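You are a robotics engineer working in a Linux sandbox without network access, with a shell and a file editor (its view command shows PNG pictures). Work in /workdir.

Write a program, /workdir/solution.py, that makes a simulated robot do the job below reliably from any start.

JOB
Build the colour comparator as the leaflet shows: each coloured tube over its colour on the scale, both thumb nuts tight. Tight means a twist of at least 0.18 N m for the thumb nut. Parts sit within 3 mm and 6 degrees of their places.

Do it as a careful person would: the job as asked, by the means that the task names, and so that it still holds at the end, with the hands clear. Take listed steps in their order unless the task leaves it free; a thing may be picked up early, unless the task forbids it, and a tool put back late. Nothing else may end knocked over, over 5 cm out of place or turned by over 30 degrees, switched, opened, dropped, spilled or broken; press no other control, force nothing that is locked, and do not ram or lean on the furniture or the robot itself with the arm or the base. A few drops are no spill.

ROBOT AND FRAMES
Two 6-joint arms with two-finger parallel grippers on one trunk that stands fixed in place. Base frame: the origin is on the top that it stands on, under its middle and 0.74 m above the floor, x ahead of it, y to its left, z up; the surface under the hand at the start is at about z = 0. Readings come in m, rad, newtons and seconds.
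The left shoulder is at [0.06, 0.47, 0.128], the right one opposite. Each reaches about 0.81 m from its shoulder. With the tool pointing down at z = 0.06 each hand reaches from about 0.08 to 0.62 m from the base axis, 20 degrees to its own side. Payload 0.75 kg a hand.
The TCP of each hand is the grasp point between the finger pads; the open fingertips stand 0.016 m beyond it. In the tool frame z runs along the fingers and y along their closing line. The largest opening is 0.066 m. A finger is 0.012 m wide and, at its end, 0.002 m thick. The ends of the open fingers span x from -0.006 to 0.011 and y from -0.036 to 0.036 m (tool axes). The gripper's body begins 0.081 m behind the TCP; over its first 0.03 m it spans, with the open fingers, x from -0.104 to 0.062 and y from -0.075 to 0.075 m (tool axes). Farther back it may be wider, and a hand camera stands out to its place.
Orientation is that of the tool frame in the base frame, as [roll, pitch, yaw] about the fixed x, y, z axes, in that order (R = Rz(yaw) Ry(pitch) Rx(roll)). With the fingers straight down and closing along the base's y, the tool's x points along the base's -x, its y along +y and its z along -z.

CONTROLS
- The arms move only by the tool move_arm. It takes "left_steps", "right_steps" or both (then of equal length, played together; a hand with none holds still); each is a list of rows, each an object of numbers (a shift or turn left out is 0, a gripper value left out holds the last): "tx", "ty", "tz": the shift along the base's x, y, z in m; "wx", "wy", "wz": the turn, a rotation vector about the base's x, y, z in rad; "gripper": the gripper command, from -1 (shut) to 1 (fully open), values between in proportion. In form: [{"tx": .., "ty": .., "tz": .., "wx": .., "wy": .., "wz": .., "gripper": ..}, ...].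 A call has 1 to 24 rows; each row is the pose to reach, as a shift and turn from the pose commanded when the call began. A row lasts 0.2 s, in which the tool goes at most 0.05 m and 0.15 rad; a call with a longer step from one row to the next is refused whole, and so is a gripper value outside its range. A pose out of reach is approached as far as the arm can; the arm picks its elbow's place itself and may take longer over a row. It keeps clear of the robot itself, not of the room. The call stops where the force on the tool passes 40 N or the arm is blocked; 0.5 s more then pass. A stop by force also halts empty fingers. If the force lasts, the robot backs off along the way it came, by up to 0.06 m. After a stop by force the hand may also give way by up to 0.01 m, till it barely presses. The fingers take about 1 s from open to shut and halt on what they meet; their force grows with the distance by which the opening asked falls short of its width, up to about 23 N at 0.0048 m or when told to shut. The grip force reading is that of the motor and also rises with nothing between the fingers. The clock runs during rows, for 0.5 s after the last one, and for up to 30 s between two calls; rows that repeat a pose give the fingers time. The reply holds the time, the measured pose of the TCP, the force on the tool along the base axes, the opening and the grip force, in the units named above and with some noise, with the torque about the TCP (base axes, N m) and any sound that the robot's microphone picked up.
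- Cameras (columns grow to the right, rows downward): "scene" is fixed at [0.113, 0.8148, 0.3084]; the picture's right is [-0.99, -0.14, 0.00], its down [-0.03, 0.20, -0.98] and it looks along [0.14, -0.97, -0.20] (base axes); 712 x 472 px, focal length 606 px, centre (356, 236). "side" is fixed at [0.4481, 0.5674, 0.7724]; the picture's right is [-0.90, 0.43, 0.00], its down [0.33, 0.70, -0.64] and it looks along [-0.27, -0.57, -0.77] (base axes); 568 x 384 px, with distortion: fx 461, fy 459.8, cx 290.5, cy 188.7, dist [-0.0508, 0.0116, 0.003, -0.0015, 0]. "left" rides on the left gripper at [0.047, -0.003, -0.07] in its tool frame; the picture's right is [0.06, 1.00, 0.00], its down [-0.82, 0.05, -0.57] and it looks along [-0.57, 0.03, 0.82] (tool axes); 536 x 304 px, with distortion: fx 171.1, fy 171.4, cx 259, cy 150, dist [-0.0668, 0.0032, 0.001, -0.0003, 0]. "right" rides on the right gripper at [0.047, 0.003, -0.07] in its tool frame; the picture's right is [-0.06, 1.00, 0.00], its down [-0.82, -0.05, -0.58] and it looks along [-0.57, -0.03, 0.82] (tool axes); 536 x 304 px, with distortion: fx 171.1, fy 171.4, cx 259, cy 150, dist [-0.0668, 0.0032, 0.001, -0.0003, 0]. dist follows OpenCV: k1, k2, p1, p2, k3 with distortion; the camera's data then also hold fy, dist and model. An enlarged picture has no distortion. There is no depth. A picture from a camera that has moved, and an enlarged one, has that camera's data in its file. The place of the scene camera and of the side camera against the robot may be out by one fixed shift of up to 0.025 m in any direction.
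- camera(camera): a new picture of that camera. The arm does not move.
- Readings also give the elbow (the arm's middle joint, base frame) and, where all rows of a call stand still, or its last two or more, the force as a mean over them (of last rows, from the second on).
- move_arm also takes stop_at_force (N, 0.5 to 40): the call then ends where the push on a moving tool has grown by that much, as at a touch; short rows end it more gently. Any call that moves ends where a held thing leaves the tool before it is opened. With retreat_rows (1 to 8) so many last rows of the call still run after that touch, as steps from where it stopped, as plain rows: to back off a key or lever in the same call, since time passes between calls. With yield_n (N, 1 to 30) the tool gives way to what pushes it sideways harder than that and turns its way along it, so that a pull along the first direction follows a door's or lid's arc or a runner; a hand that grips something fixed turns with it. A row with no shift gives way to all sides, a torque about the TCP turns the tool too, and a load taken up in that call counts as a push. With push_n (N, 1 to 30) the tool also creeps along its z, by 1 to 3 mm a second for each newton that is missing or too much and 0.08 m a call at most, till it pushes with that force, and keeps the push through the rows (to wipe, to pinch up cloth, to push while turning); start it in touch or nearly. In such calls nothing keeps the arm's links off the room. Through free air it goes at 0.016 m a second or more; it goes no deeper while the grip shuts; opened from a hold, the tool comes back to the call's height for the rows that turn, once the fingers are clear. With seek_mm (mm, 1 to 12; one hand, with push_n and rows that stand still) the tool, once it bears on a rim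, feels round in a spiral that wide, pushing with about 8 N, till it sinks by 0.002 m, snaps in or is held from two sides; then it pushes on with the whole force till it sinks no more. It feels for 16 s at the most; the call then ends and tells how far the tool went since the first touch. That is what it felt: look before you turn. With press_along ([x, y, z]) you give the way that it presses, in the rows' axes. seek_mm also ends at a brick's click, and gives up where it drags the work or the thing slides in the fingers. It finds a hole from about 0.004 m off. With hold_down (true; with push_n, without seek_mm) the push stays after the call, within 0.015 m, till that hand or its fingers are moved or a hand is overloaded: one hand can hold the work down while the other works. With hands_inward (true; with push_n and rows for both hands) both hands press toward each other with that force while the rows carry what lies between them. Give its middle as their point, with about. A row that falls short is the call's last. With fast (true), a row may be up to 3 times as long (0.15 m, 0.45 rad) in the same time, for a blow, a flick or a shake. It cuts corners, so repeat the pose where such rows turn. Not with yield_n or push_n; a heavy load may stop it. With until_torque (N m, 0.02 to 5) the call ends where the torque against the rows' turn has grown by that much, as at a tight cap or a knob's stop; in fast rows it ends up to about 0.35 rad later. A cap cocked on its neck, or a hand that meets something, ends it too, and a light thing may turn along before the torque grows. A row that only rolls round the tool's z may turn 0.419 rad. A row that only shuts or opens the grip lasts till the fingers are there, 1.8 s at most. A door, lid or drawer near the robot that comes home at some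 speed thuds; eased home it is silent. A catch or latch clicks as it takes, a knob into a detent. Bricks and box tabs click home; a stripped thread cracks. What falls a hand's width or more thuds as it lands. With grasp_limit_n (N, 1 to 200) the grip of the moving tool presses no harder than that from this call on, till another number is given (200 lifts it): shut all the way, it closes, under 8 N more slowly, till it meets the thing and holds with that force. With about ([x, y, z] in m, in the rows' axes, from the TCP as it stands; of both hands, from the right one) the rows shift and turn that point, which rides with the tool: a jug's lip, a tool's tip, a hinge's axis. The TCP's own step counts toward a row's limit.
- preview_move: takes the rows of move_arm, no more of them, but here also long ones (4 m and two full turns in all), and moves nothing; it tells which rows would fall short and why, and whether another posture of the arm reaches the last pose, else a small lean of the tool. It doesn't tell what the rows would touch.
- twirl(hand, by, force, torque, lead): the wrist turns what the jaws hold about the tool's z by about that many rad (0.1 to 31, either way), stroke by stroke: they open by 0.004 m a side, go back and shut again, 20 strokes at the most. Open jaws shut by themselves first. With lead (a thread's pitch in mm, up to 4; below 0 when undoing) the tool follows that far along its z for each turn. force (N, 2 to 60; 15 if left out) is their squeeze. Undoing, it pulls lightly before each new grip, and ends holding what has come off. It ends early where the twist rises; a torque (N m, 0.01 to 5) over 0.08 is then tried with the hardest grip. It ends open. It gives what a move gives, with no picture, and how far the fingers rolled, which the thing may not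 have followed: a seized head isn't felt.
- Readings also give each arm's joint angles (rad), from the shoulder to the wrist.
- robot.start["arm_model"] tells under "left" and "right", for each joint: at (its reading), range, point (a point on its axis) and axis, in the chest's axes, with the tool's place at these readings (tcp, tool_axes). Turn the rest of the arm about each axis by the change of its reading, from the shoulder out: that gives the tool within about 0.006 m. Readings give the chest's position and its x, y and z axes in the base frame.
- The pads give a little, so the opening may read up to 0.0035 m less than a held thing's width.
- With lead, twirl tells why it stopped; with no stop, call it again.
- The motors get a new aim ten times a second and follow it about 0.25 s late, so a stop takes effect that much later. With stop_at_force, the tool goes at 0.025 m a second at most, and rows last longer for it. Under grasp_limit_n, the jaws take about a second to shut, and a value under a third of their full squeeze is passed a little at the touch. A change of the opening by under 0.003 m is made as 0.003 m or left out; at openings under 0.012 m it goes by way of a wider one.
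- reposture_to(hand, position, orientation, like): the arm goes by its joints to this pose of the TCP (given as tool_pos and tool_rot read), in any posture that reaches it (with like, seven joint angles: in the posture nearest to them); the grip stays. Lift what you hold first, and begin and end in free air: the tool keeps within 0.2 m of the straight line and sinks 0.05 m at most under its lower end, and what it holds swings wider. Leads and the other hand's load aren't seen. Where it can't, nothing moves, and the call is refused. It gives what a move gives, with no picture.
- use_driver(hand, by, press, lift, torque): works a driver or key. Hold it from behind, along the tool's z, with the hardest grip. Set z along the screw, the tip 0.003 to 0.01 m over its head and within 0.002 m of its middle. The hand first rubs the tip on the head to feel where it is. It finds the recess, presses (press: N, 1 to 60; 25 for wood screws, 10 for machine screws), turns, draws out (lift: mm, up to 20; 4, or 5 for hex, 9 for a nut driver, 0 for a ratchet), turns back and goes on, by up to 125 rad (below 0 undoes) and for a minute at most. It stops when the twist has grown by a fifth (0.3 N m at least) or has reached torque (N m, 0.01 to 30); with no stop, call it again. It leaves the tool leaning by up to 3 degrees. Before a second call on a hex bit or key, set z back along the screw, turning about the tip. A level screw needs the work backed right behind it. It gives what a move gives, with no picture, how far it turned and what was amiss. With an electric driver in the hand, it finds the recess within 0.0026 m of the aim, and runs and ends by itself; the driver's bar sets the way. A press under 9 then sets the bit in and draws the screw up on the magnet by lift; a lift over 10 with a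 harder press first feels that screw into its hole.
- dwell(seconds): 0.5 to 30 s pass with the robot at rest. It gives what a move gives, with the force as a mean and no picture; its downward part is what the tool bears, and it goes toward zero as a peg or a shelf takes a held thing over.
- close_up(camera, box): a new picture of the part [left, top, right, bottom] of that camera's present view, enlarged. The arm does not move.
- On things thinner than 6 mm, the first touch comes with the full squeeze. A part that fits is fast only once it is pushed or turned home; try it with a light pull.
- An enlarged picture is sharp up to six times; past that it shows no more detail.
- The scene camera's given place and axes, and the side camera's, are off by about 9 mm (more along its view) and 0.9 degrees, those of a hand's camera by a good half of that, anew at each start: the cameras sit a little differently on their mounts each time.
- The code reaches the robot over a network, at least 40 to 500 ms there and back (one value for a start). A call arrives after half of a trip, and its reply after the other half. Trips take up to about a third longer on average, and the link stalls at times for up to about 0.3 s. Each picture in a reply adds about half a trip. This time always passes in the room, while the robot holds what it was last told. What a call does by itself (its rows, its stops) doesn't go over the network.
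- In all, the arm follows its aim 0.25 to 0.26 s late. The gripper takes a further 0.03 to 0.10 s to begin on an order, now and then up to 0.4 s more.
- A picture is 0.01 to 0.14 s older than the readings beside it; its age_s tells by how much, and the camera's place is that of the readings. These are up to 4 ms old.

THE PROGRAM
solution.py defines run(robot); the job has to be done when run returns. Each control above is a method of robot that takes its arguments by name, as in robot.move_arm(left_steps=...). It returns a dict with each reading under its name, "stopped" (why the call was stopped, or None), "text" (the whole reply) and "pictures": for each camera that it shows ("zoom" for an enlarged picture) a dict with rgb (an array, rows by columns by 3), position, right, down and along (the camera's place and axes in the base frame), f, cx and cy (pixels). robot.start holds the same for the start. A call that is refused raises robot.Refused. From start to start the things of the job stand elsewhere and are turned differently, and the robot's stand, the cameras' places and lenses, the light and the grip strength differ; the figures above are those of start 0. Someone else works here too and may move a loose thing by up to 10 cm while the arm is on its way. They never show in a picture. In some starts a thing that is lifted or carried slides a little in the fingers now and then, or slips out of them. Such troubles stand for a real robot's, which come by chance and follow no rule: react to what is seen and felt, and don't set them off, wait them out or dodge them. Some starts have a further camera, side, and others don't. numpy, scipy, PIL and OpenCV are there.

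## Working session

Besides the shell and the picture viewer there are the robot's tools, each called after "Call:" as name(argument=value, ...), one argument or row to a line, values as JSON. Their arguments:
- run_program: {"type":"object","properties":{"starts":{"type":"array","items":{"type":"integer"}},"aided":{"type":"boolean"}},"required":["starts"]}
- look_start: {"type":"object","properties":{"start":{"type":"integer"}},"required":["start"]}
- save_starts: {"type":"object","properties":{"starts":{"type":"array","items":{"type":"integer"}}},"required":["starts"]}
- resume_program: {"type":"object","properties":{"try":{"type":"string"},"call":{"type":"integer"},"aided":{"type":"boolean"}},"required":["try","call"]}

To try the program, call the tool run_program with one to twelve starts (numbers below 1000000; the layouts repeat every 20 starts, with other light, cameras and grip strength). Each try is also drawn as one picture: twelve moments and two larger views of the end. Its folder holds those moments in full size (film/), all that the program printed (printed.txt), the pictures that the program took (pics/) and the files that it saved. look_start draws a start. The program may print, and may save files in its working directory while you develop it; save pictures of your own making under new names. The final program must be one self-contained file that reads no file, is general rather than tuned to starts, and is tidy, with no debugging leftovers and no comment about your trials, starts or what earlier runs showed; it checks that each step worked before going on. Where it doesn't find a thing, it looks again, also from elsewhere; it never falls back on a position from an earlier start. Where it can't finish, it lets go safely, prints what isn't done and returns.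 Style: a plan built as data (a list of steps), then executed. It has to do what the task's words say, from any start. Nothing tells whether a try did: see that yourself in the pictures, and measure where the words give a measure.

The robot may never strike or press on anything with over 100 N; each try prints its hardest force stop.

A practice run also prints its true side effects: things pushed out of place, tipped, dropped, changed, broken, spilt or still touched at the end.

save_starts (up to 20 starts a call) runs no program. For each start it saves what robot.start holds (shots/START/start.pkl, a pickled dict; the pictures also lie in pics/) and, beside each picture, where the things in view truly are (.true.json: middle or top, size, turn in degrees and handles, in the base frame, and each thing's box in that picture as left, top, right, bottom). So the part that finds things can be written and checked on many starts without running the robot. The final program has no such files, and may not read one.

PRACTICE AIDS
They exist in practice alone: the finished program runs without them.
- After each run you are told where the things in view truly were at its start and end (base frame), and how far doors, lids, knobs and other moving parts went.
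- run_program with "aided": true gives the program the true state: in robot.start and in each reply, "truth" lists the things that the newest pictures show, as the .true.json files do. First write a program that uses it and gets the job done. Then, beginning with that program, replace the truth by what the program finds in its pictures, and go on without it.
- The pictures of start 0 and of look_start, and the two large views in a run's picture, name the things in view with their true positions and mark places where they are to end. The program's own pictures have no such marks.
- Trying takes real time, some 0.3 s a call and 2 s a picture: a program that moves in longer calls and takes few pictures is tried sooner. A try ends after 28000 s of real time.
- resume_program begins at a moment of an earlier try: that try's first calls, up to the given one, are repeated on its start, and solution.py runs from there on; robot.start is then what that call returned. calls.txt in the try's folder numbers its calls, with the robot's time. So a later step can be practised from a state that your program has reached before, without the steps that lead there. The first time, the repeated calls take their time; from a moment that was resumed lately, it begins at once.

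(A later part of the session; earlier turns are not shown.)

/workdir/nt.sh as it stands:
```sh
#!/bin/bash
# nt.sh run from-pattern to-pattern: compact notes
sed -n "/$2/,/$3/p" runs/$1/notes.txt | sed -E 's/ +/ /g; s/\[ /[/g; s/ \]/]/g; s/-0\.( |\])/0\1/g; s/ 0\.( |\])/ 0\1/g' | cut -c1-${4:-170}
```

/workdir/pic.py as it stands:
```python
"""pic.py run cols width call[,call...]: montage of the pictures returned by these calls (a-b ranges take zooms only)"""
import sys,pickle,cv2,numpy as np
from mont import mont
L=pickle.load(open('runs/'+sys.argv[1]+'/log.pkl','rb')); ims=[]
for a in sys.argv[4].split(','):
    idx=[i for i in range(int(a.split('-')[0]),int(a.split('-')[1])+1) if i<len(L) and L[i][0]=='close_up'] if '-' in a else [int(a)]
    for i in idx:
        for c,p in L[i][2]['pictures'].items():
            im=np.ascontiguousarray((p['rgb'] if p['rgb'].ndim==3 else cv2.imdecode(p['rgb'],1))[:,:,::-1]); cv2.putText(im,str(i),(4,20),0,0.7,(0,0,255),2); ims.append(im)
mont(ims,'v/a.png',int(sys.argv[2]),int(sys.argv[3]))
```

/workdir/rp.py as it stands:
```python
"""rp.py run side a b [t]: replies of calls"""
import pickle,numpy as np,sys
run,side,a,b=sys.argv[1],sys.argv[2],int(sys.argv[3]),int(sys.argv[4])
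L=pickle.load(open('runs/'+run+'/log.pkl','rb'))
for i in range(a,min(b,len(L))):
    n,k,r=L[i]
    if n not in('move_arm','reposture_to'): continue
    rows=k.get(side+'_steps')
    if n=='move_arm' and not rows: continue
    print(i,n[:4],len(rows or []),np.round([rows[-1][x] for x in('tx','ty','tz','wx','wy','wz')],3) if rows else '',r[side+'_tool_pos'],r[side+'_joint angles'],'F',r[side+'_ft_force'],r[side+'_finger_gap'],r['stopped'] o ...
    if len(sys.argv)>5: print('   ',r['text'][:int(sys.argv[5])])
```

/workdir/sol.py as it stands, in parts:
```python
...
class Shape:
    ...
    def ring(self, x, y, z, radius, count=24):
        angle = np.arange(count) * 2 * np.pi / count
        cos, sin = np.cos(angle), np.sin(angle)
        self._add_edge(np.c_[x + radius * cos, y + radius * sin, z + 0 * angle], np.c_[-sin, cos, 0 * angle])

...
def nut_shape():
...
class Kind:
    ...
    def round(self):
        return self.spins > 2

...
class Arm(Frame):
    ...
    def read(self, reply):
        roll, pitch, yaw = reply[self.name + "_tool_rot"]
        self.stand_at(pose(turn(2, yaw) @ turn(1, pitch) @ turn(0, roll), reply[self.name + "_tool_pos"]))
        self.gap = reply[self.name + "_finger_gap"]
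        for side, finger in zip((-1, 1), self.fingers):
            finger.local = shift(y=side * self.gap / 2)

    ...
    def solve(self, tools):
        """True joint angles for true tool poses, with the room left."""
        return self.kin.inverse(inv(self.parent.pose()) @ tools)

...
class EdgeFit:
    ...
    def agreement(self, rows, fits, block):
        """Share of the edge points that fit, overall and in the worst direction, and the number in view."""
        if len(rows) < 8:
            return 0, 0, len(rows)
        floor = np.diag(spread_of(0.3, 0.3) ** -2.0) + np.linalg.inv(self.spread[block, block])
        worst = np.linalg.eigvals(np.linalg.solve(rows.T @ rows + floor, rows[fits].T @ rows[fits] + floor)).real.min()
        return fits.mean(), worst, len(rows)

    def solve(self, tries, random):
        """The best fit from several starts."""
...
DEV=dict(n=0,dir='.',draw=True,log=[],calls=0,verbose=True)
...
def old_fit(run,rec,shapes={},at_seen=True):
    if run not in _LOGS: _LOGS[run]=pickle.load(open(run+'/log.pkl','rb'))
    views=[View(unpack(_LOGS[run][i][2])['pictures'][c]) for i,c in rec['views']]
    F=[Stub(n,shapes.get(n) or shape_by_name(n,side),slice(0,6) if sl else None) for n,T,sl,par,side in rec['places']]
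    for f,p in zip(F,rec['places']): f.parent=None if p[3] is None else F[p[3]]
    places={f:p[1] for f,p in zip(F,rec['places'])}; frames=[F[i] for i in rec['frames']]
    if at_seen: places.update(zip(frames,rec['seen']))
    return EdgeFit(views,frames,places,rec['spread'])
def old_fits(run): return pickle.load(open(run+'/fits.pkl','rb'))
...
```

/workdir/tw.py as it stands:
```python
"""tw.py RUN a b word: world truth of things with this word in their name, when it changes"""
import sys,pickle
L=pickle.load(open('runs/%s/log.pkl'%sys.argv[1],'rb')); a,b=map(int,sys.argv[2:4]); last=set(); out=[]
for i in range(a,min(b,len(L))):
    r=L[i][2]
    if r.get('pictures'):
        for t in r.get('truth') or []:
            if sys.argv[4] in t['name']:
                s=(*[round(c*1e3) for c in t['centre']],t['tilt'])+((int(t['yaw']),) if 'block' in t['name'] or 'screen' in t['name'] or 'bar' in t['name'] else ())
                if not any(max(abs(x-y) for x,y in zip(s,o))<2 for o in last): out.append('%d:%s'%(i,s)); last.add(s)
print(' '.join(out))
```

```bash
cd /workdir && export OMP_NUM_THREADS=1; ./nt.sh 026_start65 'STEP set a thumb nut on the left' 'zzzz' 200 | cut -c1-200 | head -90; python3 tw.py 026_start65 500 700 nut
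```

```text
[581] STEP set a thumb nut on the left stud
[581] == thumb_nut left strain 2.3 tilt 20 at [4.62 0 18.88]
[588] fit 231 0.0s thumb nut 0.89/0.84/162 d[-1.1 0.3 -4. 0.1 -0.3 0]
[591] fit 232 0.0s thumb nut 0.91/0.91/158 d[0.3 0 -0.4 0 -0.1 0]
[592] grasp err [2.41 -0.84 -4.35 0.18 0.37 -0.06]
[594] t: 739.7
left_tool_pos: [0.4272, -0.0694, 0.0453]
left_tool_rot: [3.129, -0.356, -1.309]
left_ft_force: [1.1, -1.0, -1.0]
left_moment: [0.02, -0.05, 0
[595] TROUBLE the left arm did not get through: stopped in row 7 (left hand): the held thing left the tool; the commanded pose is now the measured one
[598] == thumb_nut left strain 2.4 tilt 20 at [4.62 0 18.88]
[604] fit 233 0.1s thumb nut 0.09/0.07/160 d[-2. 0.7 0.6 0 -0.3 0]
[604] fit 234 0.1s thumb nut 0.14/0.09/158 d[0.4 4.5 -0.5 -0.6 -0.1 0]
[604] TROUBLE the thumb nut is not seen where it should be
[615] fit 235 0.1s thumb nut 0.18/0.05/136 d[-18.3 36.2 -0.2 0.1 0 0]
[615] fit 236 0.1s thumb nut 0.16/0.02/168 d[-14.4 18.6 0.6 -1. 8.5 0]
[615] fit 237 0.1s thumb nut 0.13/0.03/178 d[-18.8 9.7 -3.9 -12.2 -18.6 0]
[615] fit 238 0.1s thumb nut 0.17/0.03/168 d[-4.8 22.2 -1.2 5.5 -5.7 0]
[615] fit 239 0.1s thumb nut 0.18/0.04/196 d[3.8 22.1 10.5 -10.9 9.9 0]
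[615] fit 240 0.1s thumb nut 0.17/0.09/194 d[6.2 1.5 25. -18.3 27.4 0]
[615] fit 241 0.1s thumb nut 0.17/0.05/196 d[8. -13.1 13. 9.8 14.1 -0.1]
[615] fit 242 0.1s thumb nut 0.15/0.02/168 d[-5.7 -24.5 -3. -13.6 -8.3 -0.1]
[615] fit 243 0.1s thumb nut 0.18/0.03/170 d[-13.6 -15.3 0.7 21.6 -21.5 0]
[615] fit 244 0.1s thumb nut 0.13/0.02/168 d[-22.4 3.9 -0.1 6.7 -39.2 0]
[615] fit 245 0.1s thumb nut 0.16/0.08/176 d[6.8 16.6 -17.4 -9.3 21. 0.1]
[615] fit 246 0.1s thumb nut 0.18/0.08/176 d[-4.3 23.3 1.3 -35.4 2.4 0.1]
[615] fit 247 0.1s thumb nut 0.10/0.04/176 d[-5.6 11.7 15.5 -3.7 2. 0]
[615] fit 248 0.1s thumb nut 0.24/0.12/198 d[2.2 -4.1 28. 5.6 -9.9 -0.1]
[615] fit 249 0.1s thumb nut 0.12/0.04/174 d[-8.3 -14.4 13.9 -11.7 16. -0.1]
[615] fit 250 0.1s thumb nut 0.23/0.09/176 d[-0.1 -24.8 1.8 30.4 7.8 -0.1]
[615] fit 251 0.1s thumb nut 0.14/0.05/194 d[-11.4 -18.2 -11. 12.4 -16.4 0]
[615] fit 252 0.1s thumb nut 0.27/0.06/196 d[0.6 -6.8 -28.3 9.7 7.1 0]
[615] fit 253 0.1s thumb nut 0.17/0.03/190 d[23.6 9.2 0.3 -7.7 4. 0]
[615] confirm thumb nut 13 [0.12 0.09 0.08 0.1 0.11 0.13 0.11 0.09 0.11 0.08 0.12 0.13 0.07 0.18 0.08 0.16 0.09 0.16 0.1]
[620] fit 254 0.1s thumb nut 0.07/0.02/168 d[-14. 17.1 -0.1 0.1 0 0]
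[620] fit 255 0.1s thumb nut 0.08/0.04/166 d[-15. 11.7 1.2 -7. -8.2 0]
[620] fit 256 0.1s thumb nut 0.15/0.03/168 d[-15.9 12.1 -0.6 -12.9 -21.4 0]
[620] fit 257 0.1s thumb nut 0.14/0.03/184 d[1.2 21.9 3. 1.2 -3.6 0]
[620] fit 258 0.1s thumb nut 0.08/0.02/192 d[7.3 15.5 11.4 -9.6 4.9 0]
[620] fit 259 0.1s thumb nut 0.21/0.08/198 d[0.6 1.7 28.8 -3.8 30. 0]
[620] fit 260 0.1s thumb nut 0.08/0.04/198 d[6.1 -10.7 16.6 10.3 15.8 0]
[620] fit 261 0.1s thumb nut 0.13/0.02/182 d[-5.2 -23.6 -2.2 -13.8 -3.2 -0.1]
[620] fit 262 0.1s thumb nut 0.16/0.03/168 d[-18.9 -9.3 -3.5 13.3 -14. 0]
[620] fit 263 0.1s thumb nut 0.13/0.02/170 d[-21.2 0.5 -0.2 2.2 -34.1 0]
[620] fit 264 0.1s thumb nut 0.14/0.05/198 d[-8.4 15.1 -14.2 -7.7 -8.1 0]
[620] fit 265 0.1s thumb nut 0.12/0.04/198 d[-0.6 20.4 5.3 -9.6 -20.9 0.1]
[620] fit 266 0.1s thumb nut 0.28/0.11/206 d[-0.5 16.6 18. -25.9 -10.9 0]
[620] fit 267 0.1s thumb nut 0.27/0.09/198 d[1.8 0.6 27.5 -10.7 -11. -0.1]
[620] fit 268 0.1s thumb nut 0.13/0.05/174 d[-11.7 -13.1 20.4 -5.5 9.1 0]
[620] fit 269 0.1s thumb nut 0.18/0.08/172 d[-5.7 -22.8 2.8 36.9 -2.3 -0.1]
[620] fit 270 0.1s thumb nut 0.11/0.04/198 d[-13.3 -13.2 -12.3 8.2 -17.8 0]
[620] fit 271 0.1s thumb nut 0.00/0.01/198 d[0. 0 0. 0 0. 0]
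[620] fit 272 0.1s thumb nut 0.15/0.08/194 d[14.5 15.8 -0.1 -7.7 8.3 0]
[620] confirm thumb nut 12 [0.04 0.06 0.09 0.08 0.05 0.14 0.06 0.08 0.09 0.08 0.09 0.08 0.19 0.18 0.09 0.13 0.08 0 0.12]
[650] match thumb nut 0.90 [428. -120. 0]
[650] match thumb nut 0.27 [412. 132. 0]
[650] match thumb nut 0.23 [340. 40. 0]
[650] match thumb nut 0.22 [364. 72. 0]
[654] fit 273 0.1s thumb nut 0.31/0.16/168 d[4.1 -6.7 -0.3 0 0 0]
[654] fit 274 0.1s thumb nut 0.92/0.71/170 d[-2.6 -3.7 -5.6 -5.3 4.5 0]
[654] fit 275 0.1s thumb nut 0.44/0.25/154 d[10.6 -5. -4.8 16.4 3.9 0]
[654] fit 276 0.1s thumb nut 0.43/0.28/152 d[3.1 -0.7 -1. -0.2 -28. 0]
[654] fit 277 0.1s thumb nut 0.59/0.39/168 d[-0.8 2.4 -2.9 7.7 -20.3 0]
[654] fit 278 0.1s thumb nut 0.69/0.36/170 d[9. 4. -6.5 6.1 -33. 0]
[654] fit 279 0.1s thumb nut 0.56/0.32/164 d[11.8 4.5 -9.1 5.8 -14.1 0]
[654] fit 280 0.1s thumb nut 0.21/0.19/138 d[2.6 7.5 0.3 -12.8 26.7 0]
[654] fit 281 0.1s thumb nut 0.44/0.29/196 d[10.1 0.9 -7.6 14. 1.6 0]
[654] fit 282 0.1s thumb nut 0.53/0.38/178 d[6.4 -4.9 -8.6 -6.5 6.7 0]
[654] fit 283 0.1s thumb nut 0.40/0.35/166 d[2.5 -4.2 3.1 10.8 0.6 0]
[654] fit 284 0.1s thumb nut 0.45/0.33/202 d[-5.1 -4.6 3.2 3.3 5.2 0]
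[654] fit 285 0.1s thumb nut 0.47/0.34/196 d[4.7 -1.4 -7. -13.5 5.8 0]
[654] fit 286 0.1s thumb nut 0.51/0.37/194 d[8.9 0.3 -4.5 -15.2 -2.4 0]
[654] fit 287 0.1s thumb nut 0.54/0.37/196 d[8.2 -1.1 -2. -18.8 -8.2 0]
[654] fit 288 0.1s thumb nut 0.43/0.30/196 d[7.6 7.5 -0.1 32.5 -4.2 0]
[654] fit 289 0.1s thumb nut 0.37/0.27/172 d[1.5 2.5 3.1 -5.8 6.5 0]
[654] fit 290 0.1s thumb nut 0.44/0.32/158 d[9.7 -3.9 6.9 -0.3 -6.2 0]
[654] fit 291 0.1s thumb nut 0.38/0.29/148 d[0.4 -13.3 9.8 3.9 5.6 0]
[654] confirm thumb nut 1 [0.24 0.82 0.34 0.36 0.49 0.53 0.44 0.2 0.37 0.45 0.37 0.39 0.41 0.44 0.45 0.37 0.32 0.38 0.33]
[654] TROUBLE no arm can bring the thumb nut to its place
[656] TROUBLE no arm can bring the thumb nut to its place
[658] TROUBLE no arm can bring the thumb nut to its place
[660] TROUBLE no arm can bring the thumb nut to its place
[662] TROUBLE no arm can bring the thumb nut to its place
501:(414, -364, 8, 0) 501:(426, -75, 8, 0) 603:(427, -124, 9, 171)
```

View /workdir/runs/026_start65/film.png

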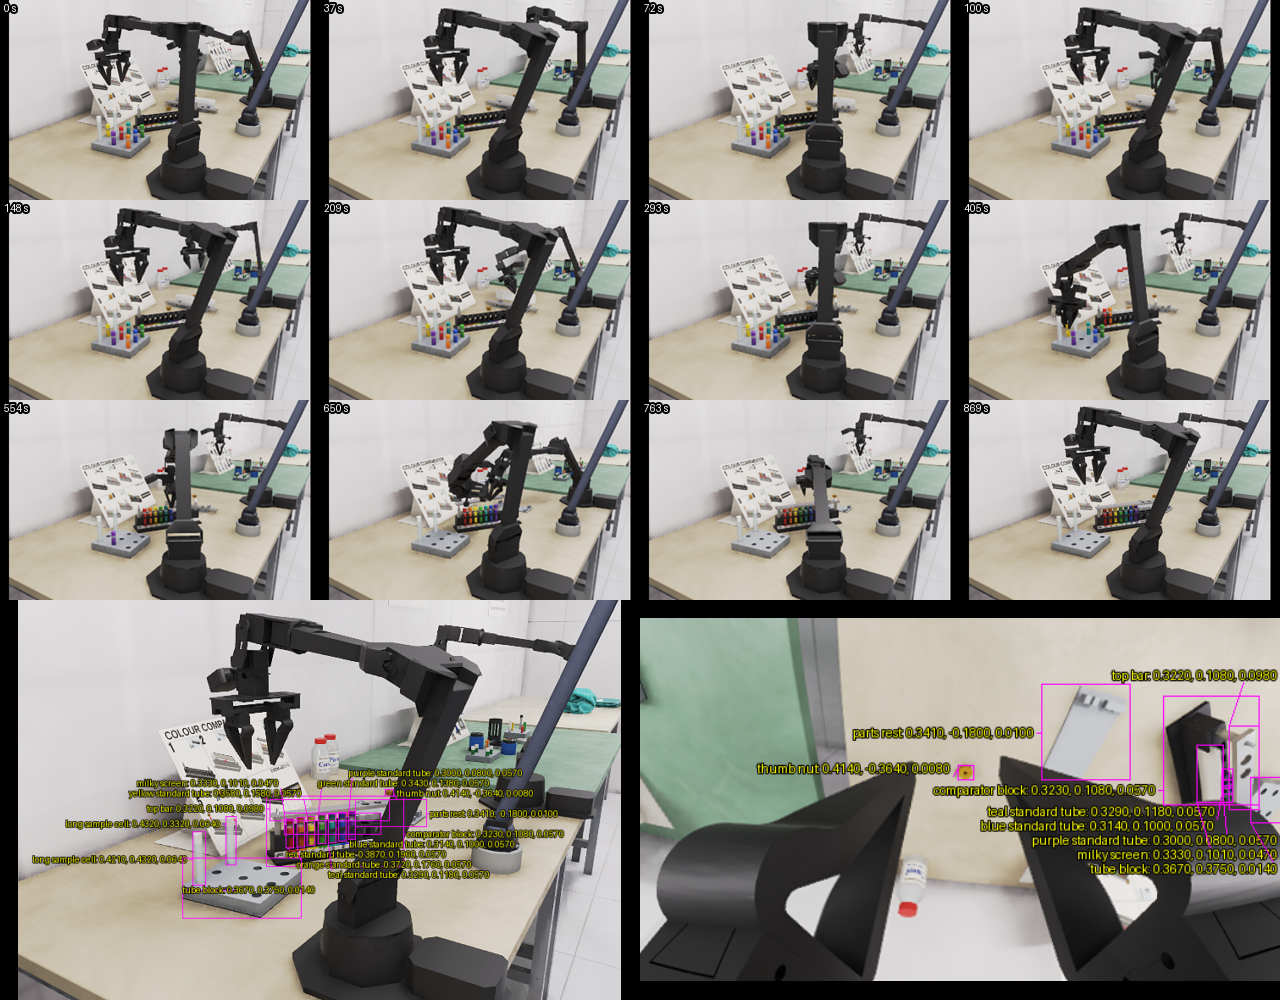

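```bash
cd /workdir && export OMP_NUM_THREADS=1; python3 pic.py 026_start65 3 520 588,591,603,604,614,615,653,654; python3 - <<'EOF'
import cv2,numpy as np
a=cv2.imread('v/a.png'); b=cv2.imread('runs/026_start65/fit274.jpg'); b=cv2.resize(b,(a.shape[1],int(b.shape[0]*a.shape[1]/b.shape[1])))
cv2.imwrite('v/a.png',np.vstack([a,b]))
EOF
grep -n -A14 'def nut_shape' src/b_things.py; sed -n '1,40p' src/b_things.py; python3 rp.py 026_start65 left 589 598
```

```text
99:def nut_shape():
100-    shape = Shape(0.7)
101-    for z in (5, NUT_HEIGHT):
102-        shape.ring(0, 0, z, 13, 40)
103-    shape.ring(0, 0, 0, 8, 24)
104-    shape.ring(0, 0, NUT_HEIGHT, 3.3, 12)
105-    shape.drum(0, 0, (5, NUT_HEIGHT), 13, 5)
106-    shape.post(0, 0, (5, NUT_HEIGHT), 13, 7)
107-    shape.post(0, 0, (0, 5), 8.2, 7)
108-    return shape
109-
110-
111-def finger_shape(side):
112-    """One finger in tool axes, with its pad at y = 0."""
113-    shape = Shape()


# ---------------------------------------------------------------- the kit and the hands
# Origins lie under the middle of each thing. The block's x runs along its scale, its y toward the screen.

ROW_Y, FLOOR_Z, DECK_Z, POST_Z, STUD_Z, STUD_X = -2, 22, 56, 92, 114.5, 134
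HUES = {"red": 355, "orange": 25, "yellow": 53, "green": 115, "teal": 180, "blue": 225, "purple": 275}
POCKET_X, CELL_X = (-108, -84, -60, -36, -12, 12, 36), (69, 99)
SCALE_Y, SCALE_Z = -14, 17
SLOT_Y, BAR_Z, THREAD_START = 12.5, 93.5, 6
RACK_HOLES = [(x, y) for y in (-60, 0, 60) for x in (-50, 0, 50)]
RACK_FLOOR_Z = 5
TUBE_LENGTH, CELL_LENGTH = 70, 118
SCREEN_HEIGHT, BAR_HEIGHT, NUT_HEIGHT = 50, 8, 15
TIGHT = 0.18


def block_shape():
    shape = Shape()
    for z in (1.5, 6):
        shape.rectangle((-150, 150), (-38, 38), z, (50, 14))
    shape.box((-150, 150), (-38, 38), (0, 6))
    shape.box((-146, 146), (-14, 10), (0, DECK_Z))
    shape.box((-146, 146), (-14, 19), (0, FLOOR_Z))
    shape.line((-146, -14, DECK_Z), (146, -14, DECK_Z), 50)
    shape.line((-104, 10, DECK_Z), (104, 10, DECK_Z), 40)
    for side in (-1, 1):
        outline = [(146, -14, 10), (146, 19, 12), (104, 19, 3), (104, 15, 6), (116, 15, 4), (116, 10, 0)]
        for (x0, y0, count), (x1, y1, _) in zip(outline, outline[1:]):
            shape.line((side * x0, y0, DECK_Z), (side * x1, y1, DECK_Z), count)
        shape.box((side * 104, side * 146), (15, 19), (0, DECK_Z))
        shape.box((side * 116, side * 146), (0, 19), (0, DECK_Z))
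        for y in (-14, 19):
            shape.line((side * 146, y, 6), (side * 146, y, DECK_Z), 12)
        x = side * STUD_X
        for radius, zs, count in ((7, (DECK_Z, POST_Z), 12), (3, (POST_Z, STUD_Z - 1), 8)):
            shape.drum(x, ROW_Y, zs, radius, count)
        shape.post(x, ROW_Y, (0, POST_Z), 7)
        shape.post(x, ROW_Y, (0, STUD_Z), 3)
        shape.ring(x, ROW_Y, POST_Z, 7)
589 move 7 [ 0.001 -0.001 -0.02   0.004  0.002  0.004] [0.4252, -0.0686, 0.0368] [0.93, 1.026, 0.0, 0.571, 0.157, 1.225, 2.724] F [-7.3, 9.6, -0.8] 0.0458 
592 move 6 [ 0.    -0.    -0.02   0.002 -0.     0.001] [0.4261, -0.0694, 0.023] [0.93, 1.031, 0.0, 0.607, 0.157, 1.176, 2.719] F [2.1, -2.7, 1.8] 0.0458 
593 move 2 [0. 0. 0. 0. 0. 0.] [0.4259, -0.0695, 0.0228] [0.93, 1.031, 0.0, 0.607, 0.159, 1.176, 2.721] F [-2.7, 5.4, 3.0] 0.0231 
594 move 7 [ 0.001  0.     0.042 -0.013 -0.014  0.007] [0.4272, -0.0694, 0.0453] [0.93, 1.031, 0.0, 0.536, 0.148, 1.25, 2.737] F [1.1, -1.0, -1.0] 0.0 stopped in row 7 (left hand): the held thing left the tool; the commanded pose is now the measured one
595 repo 0  [0.4273, -0.0694, 0.0434] [0.93, 1.031, 0.0, 0.541, 0.148, 1.243, 2.735] F [7.4, -9.3, 1.0] 0.0 
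596 repo 0  [0.4272, -0.0696, 0.0427] [0.93, 1.031, 0.0, 0.545, 0.15, 1.239, 2.735] F [7.2, -9.9, 0.3] 0.0 
597 move 2 [0. 0. 0. 0. 0. 0.] [0.4273, -0.0698, 0.0431] [0.93, 1.031, 0.0, 0.543, 0.15, 1.239, 2.733] F [5.9, -5.8, 1.6] 0.0119 
```

View /workdir/v/a.png

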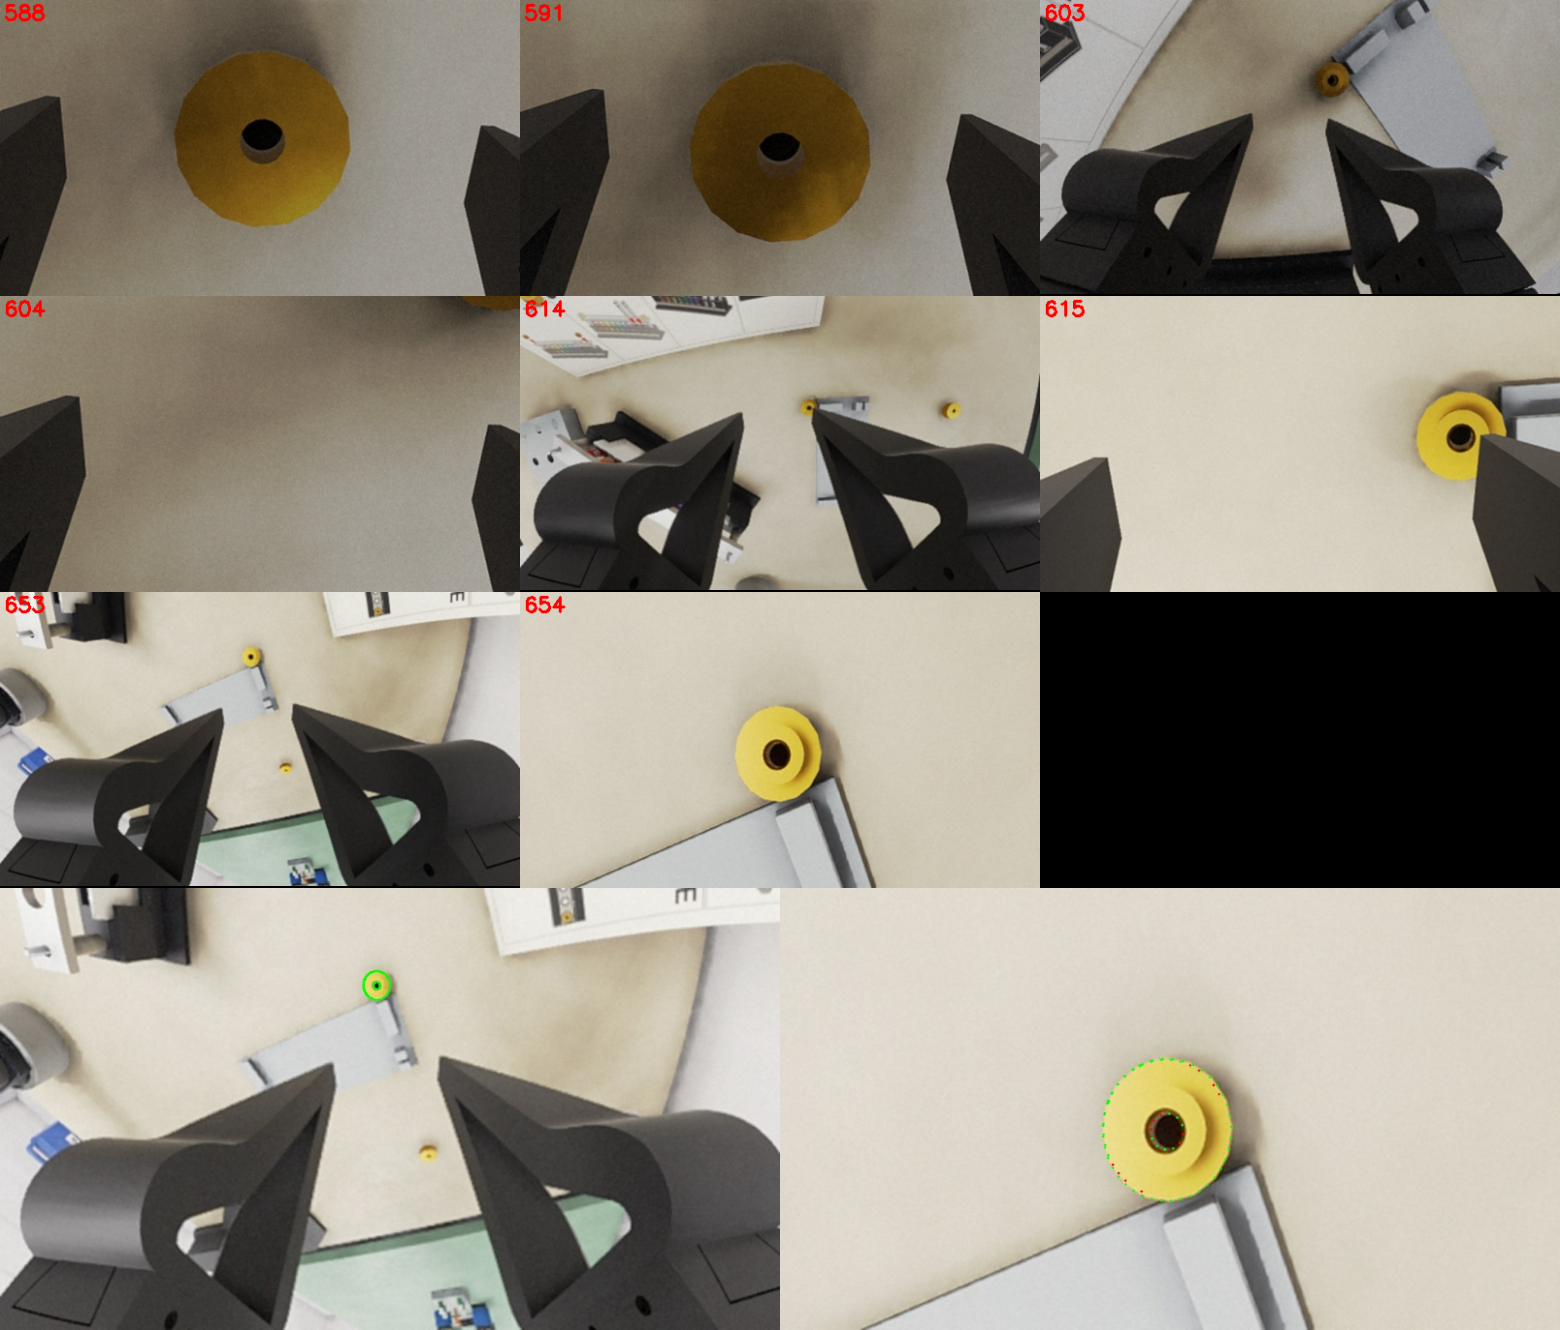

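```bash
cd /workdir && export OMP_NUM_THREADS=1; cat sl.py; python3 sl.py runs/018* runs/019* runs/02* 2>&1 | cut -c1-230
```

```text
"""sl.py runs: slip-outs"""
import sys,pickle,re,os,numpy as np
for run in sys.argv[1:]:
    if not os.path.exists(run+'/log.pkl'): continue
    L=pickle.load(open(run+'/log.pkl','rb')); N=open(run+'/notes.txt').read().split('\n') if os.path.exists(run+'/notes.txt') else []
    picks=[(int(re.match(r'\[(\d+)',l).group(1)),l.split()[2]) for l in N if '] == ' in l]
    for i,(n,k,r) in enumerate(L):
        if isinstance(r,dict) and 'left the tool' in (r.get('stopped') or ''):
            h='left' if 'left hand' in r['stopped'] else 'right'
            j=i-1
            while not(L[j][0]=='move_arm' and any(x.get('gripper')==-1 for x in L[j][1].get(h+'_steps',[]))): j-=1
            p=[b for a,b in picks if a<=i]
            print(run[5:],i,'pick#%d'%len(p),p[-1:],'grasp at',L[j][2][h+'_tool_pos'],'t %.1f'%(r['t']-L[j][2]['t']),'lost at',np.round(np.subtract(r[h+'_tool_pos'],L[j][2][h+'_tool_pos']),3),r['stopped'][:17],'sound',[l for l in r['text'].split('\n') if 'sound' in l or 'thud' in l])
019_start41 83 pick#1 ['screen'] grasp at [0.3644, -0.3324, 0.0557] t 2.4 lost at [-0.001  0.001  0.028] stopped in row 7  sound []
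021_start41 746 pick#11 ['thumb_nut'] grasp at [0.2296, 0.0702, 0.123] t 4.1 lost at [-0.002  0.003 -0.001] stopped in row 9  sound []
021_start44 760 pick#11 ['thumb_nut'] grasp at [0.1607, -0.3416, 0.0164] t 5.8 lost at [0.009 0.011 0.132] stopped in row 5  sound []
023_start53 774 pick#11 ['thumb_nut'] grasp at [0.3901, -0.1506, 0.02] t 2.5 lost at [0.001 0.001 0.024] stopped in row 7  sound []
023_start58 687 pick#11 ['thumb_nut'] grasp at [0.2461, -0.1435, 0.0193] t 2.5 lost at [0.    0.    0.023] stopped in row 7  sound []
023_start58 745 pick#12 ['thumb_nut'] grasp at [0.251, -0.1553, 0.0227] t 67.5 lost at [-0.12   0.032  0.132] stopped in row 6  sound []
023_start59 542 pick#10 ['thumb_nut'] grasp at [0.2284, -0.2308, 0.018] t 2.3 lost at [-0.     0.002  0.026] stopped in row 6  sound []
026_start65 594 pick#10 ['thumb_nut'] grasp at [0.4259, -0.0695, 0.0228] t 2.2 lost at [0.001 0.    0.022] stopped in row 7  sound []
```

```bash
cd /workdir && sed -n '111,162p' src/b_things.py; sed -n '/^def pointing/,/^def /p' src/a_geometry.py; sed -n '/^class Shape/,$p' src/a_geometry.py
```

```text
def finger_shape(side):
    """One finger in tool axes, with its pad at y = 0."""
    shape = Shape()
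    tip_front, tip_back = (9.03, side * 0.24, 16.3), (-0.99, side * -0.05, 15.27)
    shape.line(tip_front, tip_back, 8)
    shape.line(tip_front, (16.34, side * 18.49, -22), 24)
    shape.line(tip_back, (-24.17, side * 6.49, -48), 36)
    sections = [(16, (-1, 9), (0, 2)), (-22, (-15, 17), (3, 18.5)), (-45, (-25, 29), (6, 25)), (-75, (-20, 24), (3, 26))]
    for lower, upper, spacing in zip(sections, sections[1:], (4, 5, 7)):
        shape.hull([(x, side * y, z) for z, xs, ys in (lower, upper) for x in xs for y in ys], spacing)
    return shape


def palm_shape():
    """Rail, plate, hand camera, motor, large camera housing and wrist, in tool axes."""
    shape = Shape()
    for xs, half, zs in (((-20, 22), 75, (-100, -75)), ((-32, 34), 40, (-105, -97)), ((20, 64), 12, (-104, -76)),
                         ((-35, 16), 25, (-138, -95)), ((-112, -35), 25, (-145, -103)), ((-35, 35), 35, (-225, -138))):
        shape.box(xs, (-half, half), zs, 16)
    return shape


def link_shape(length, half):
    shape = Shape()
    shape.box((-half, half), (-half, half), (-half, length + 20), 30)
    return shape


def stand_shape(shoulders):
    """The feet of both arms and the pole between them, in the base frame."""
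    shape = Shape()
    for x, y, z in np.array(shoulders) / MM:
        shape.post(x, y, (0, z + 70), 85)
        shape.post(x, y, (0, 25), 100)
    shape.post(0, 0, (0, 75), 52)
    shape.post(0, 0, (0, 105), 36)
    for lower, upper in (((0, 80), (-150, 550)), ((-150, 550), (-150, 800))):
        shape.hull([(x + dx, y, z) for x, z in (lower, upper) for dx in (-25, 25) for y in (-25, 25)])
    return shape


def leaflet_shape():
    shape = Shape()
    shape.hull([(x, y, z) for x in (-210, 210) for y, z in ((-97, 0), (97, 0), (56, 265), (97, 265))])
    return shape


def boxes_shape(*boxes):
    shape = Shape()
    for box in boxes:
        shape.box(*box)
    return shape
def pointing(yaw, tilt):
    """Tool rotation with the fingers swung by tilt from straight down toward the heading yaw."""
    return turn(2, yaw) @ turn(1, np.pi - np.asarray(tilt, float))


def straight(start, end, spacing=4 * MM):
class Shape:
    """A rigid thing, given in mm: edges that cameras see and convex solids that hide and obstruct.
    Clarity is how well its edges must agree with a picture before it counts as recognised."""

    def __init__(self, clarity=0.58):
        self.clarity = clarity
        self.points, self.tangents = np.zeros((0, 3)), np.zeros((0, 3))
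        self.drums, self.solids = [], []
        self.skin, self.corners = np.zeros((0, 3)), np.zeros((0, 3))
        self.low = self.high = self.centre = self.radius = None

    def _add_edge(self, points, tangents):
        self.points = np.vstack([self.points, points * MM])
        self.tangents = np.vstack([self.tangents, tangents])

    def line(self, start, end, count):
        start, way = np.array(start, float), np.subtract(end, start)
        along = 0.05 + 0.9 * (np.arange(count) + 0.5) / count
        self._add_edge(start + along[:, None] * way, np.tile(way / np.linalg.norm(way), (count, 1)))

    def rectangle(self, xs, ys, z, counts):
        for y in ys:
            self.line((xs[0], y, z), (xs[1], y, z), counts[0])
        for x in xs:
            self.line((x, ys[0], z), (x, ys[1], z), counts[1])

    def ring(self, x, y, z, radius, count=24):
        angle = np.arange(count) * 2 * np.pi / count
        cos, sin = np.cos(angle), np.sin(angle)
        self._add_edge(np.c_[x + radius * cos, y + radius * sin, z + 0 * angle], np.c_[-sin, cos, 0 * angle])

    def drum(self, x, y, zs, radius, count):
        """The two outlines of an upright cylinder."""
        heights = zs[0] + (zs[1] - zs[0]) * (np.arange(count) + 0.5) / count
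        self.drums.append((np.array([x, y]) * MM, radius * MM, heights * MM))

    def hull(self, corners, spacing=None):
        """Add a convex solid; with spacing, also skin points for when it moves among obstacles."""
        corners = np.array(corners, float) * MM
        hull = ConvexHull(corners)
        self.solids.append(np.unique(hull.equations.round(6), axis=0))
        self.corners = np.vstack([self.corners, corners])
        self.low, self.high = self.corners.min(0), self.corners.max(0)
        self.centre, self.radius = (self.low + self.high) / 2, np.linalg.norm(self.high - self.low) / 2
        if spacing:
            skin = []
            for a, b, c in corners[hull.simplices]:
                parts = int(max(np.linalg.norm([a - b, b - c, c - a], axis=1)) / (0.5 * spacing * MM)) + 1
                u, v = (w / parts for w in grid(np.arange(parts + 1), np.arange(parts + 1)))
                skin.append((a + u[:, None] * (b - a) + v[:, None] * (c - a))[u + v <= 1.0001])
            skin = np.vstack([corners] + skin)
            first = np.unique(np.floor(skin / (spacing * MM)), axis=0, return_index=True)[1]
            self.skin = np.vstack([self.skin, corners, skin[first]])

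    def box(self, xs, ys, zs, spacing=None):
        self.hull(np.transpose(grid(xs, ys, zs)), spacing)

    def post(self, x, y, zs, radius, spacing=None):
        angle, z = grid(np.arange(12) * np.pi / 6, zs)
        self.hull(np.c_[x + radius * np.cos(angle), y + radius * np.sin(angle), z], spacing)

    def edges(self, eye):
        """Edge points and their tangents as seen from eye."""
        points, tangents = [self.points], [self.tangents]
        for centre, radius, heights in self.drums:
            way = eye[:2] - centre
            half = np.arccos(min(1, radius / (np.linalg.norm(way) + 1e-9)))
            for angle in np.arctan2(way[1], way[0]) + np.array([-half, half]):
                rim = centre + radius * np.array([np.cos(angle), np.sin(angle)])
                points.append(np.c_[np.tile(rim, (len(heights), 1)), heights])
                tangents.append(np.tile([0, 0, 1.0], (len(heights), 1)))
        return np.vstack(points), np.vstack(tangents)

    def hides(self, eye, points, grow):
        """Which points lie behind a solid, grown by so much, as seen from eye."""
        hidden = np.zeros(len(points), bool)
        for planes in self.solids:
            outside = points @ planes[:, :3].T + planes[:, 3] - grow
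            rate = planes[:, :3] @ eye + planes[:, 3] - grow - outside
            rate[np.abs(rate) < 1e-12] = 1e-12
            crossing = -outside / rate
            enter = np.where(rate < 0, crossing, 0).max(1).clip(0)
            hidden |= enter < np.where(rate > 0, crossing, 1).min(1).clip(max=1)
        return hidden

    def distance(self, points):
        """A lower bound of each point's distance from the solids; negative inside."""
        return np.min([(points @ planes[:, :3].T + planes[:, 3]).max(1) for planes in self.solids], 0)
```

```bash
cd /workdir && export OMP_NUM_THREADS=1; cat > ge.py <<'EOF'
"""ge.py runs: grasp errors per kind"""
import sys,re,os,numpy as np,collections
D=collections.defaultdict(list)
for run in sys.argv[1:]:
    if not os.path.exists(run+'/notes.txt'): continue
    N=open(run+'/notes.txt').read().split('\n'); kind=None
    for i,l in enumerate(N):
        if '] == ' in l: kind=l.split()[2].split('_')[-1]; tilt=l.split()[7]
        if 'grasp err' in l:
            e=np.array(l.split('[')[2].split(']')[0].split(),float); D[kind].append(e)
            nxt=[m for m in N[i+1:i+400] if 'TROUBLE' in m or '] == ' in m or 'STEP' in m][:1]
            if nxt and ('left the tool' in nxt[0] or 'between' in nxt[0]) or abs(e[2])>3: print(run[5:],l.split()[0],kind,tilt,e[:3],nxt and nxt[0][:70])
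for k,v in D.items(): v=np.array(v); print(k,len(v),'mean',v[:,:3].mean(0).round(1),'sd',v[:,:3].std(0).round(1),'max',np.abs(v[:,:3]).max(0))
EOF
python3 ge.py runs/021* runs/023* runs/025* runs/026*
cat > t15.py <<'EOF'
from sol import *
DEV['draw']=False; DEV['dir']='v'
run='runs/026_start65'; F={f['n']:f for f in old_fits(run)}
rng=np.random.default_rng(0)
def shp(h):
    s=nut_shape()
    if h: s.ring(0,0,0,3.3,12)
    return s
for n in (273,274,291):
  for h in (0,1):
    r=F[n]; f=old_fit(run,r,{'thumb nut':shp(h)},at_seen=False)
    out=[f.solve(t,rng).agreement[0].round(2) for t in (10,10,10,60)]
    print(n,h,*out)
DEV['draw']=True; f.solve(80,rng); print(DEV['n'])
EOF
python3 t15.py
```

```text
021_start44 [755] nut 0 [-1.28  0.17  1.39] [761] TROUBLE the right arm did not get through: stopped in row 5 (rig
021_start48 [852] cell 45 [ 3.79 -0.33  4.22] [898] STEP take the hands clear
023_start53 [772] nut 0 [-0.91  0.84 -0.93] [775] TROUBLE the right arm did not get through: stopped in row 7 (rig
023_start58 [685] nut 0 [ 0.39 -0.77 -0.09] [688] TROUBLE the right arm did not get through: stopped in row 7 (rig
023_start59 [540] nut 0 [-0.17  0.3   0.66] [543] TROUBLE the right arm did not get through: stopped in row 6 (rig
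025_start46 [141] screen 50 [0.16 0.95 0.37] [164] TROUBLE the screen is not between the fingers
025_start46 [163] screen 50 [ 0.17  0.35 -0.22] [164] TROUBLE the screen is not between the fingers
026_start65 [592] nut 20 [ 2.41 -0.84 -4.35] [595] TROUBLE the left arm did not get through: stopped in row 7 (left
screen 32 mean [0.2 0.1 0.4] sd [0.4 0.8 0.7] max [1.05 1.65 1.76]
tube 204 mean [0.1 0.  0.4] sd [0.6 0.6 0.6] max [2.05 1.49 2.18]
bar 29 mean [ 0.  -0.2  0.2] sd [0.5 0.6 0.5] max [0.98 1.8  1.68]
nut 62 mean [-0.1 -0.  -0.1] sd [0.8 0.7 1. ] max [2.41 1.46 4.35]
cell 56 mean [0.2 0.1 0.3] sd [0.9 0.6 1.1] max [3.79 1.55 4.22]
273 0 [  0.32   0.17 158.  ] [  0.82   0.67 170.  ] [  0.36   0.2  158.  ] [  0.82   0.67 170.  ]
273 1 [  0.38   0.16 168.  ] [  0.81   0.67 170.  ] [  0.35   0.28 168.  ] [  0.82   0.67 170.  ]
274 0 [  0.91   0.65 174.  ] [  0.24   0.21 132.  ] [  0.88   0.6  176.  ] [  0.95   0.86 156.  ]
274 1 [  0.39   0.28 158.  ] [  0.89   0.71 166.  ] [  0.39   0.26 150.  ] [  0.87   0.73 158.  ]
291 0 [  0.43   0.26 134.  ] [  0.39   0.32 142.  ] [  0.39   0.21 140.  ] [  0.55   0.43 194.  ]
291 1 [  0.83   0.64 222.  ] [  0.82   0.59 226.  ] [  0.34   0.28 174.  ] [  0.44   0.29 216.  ]
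25
```

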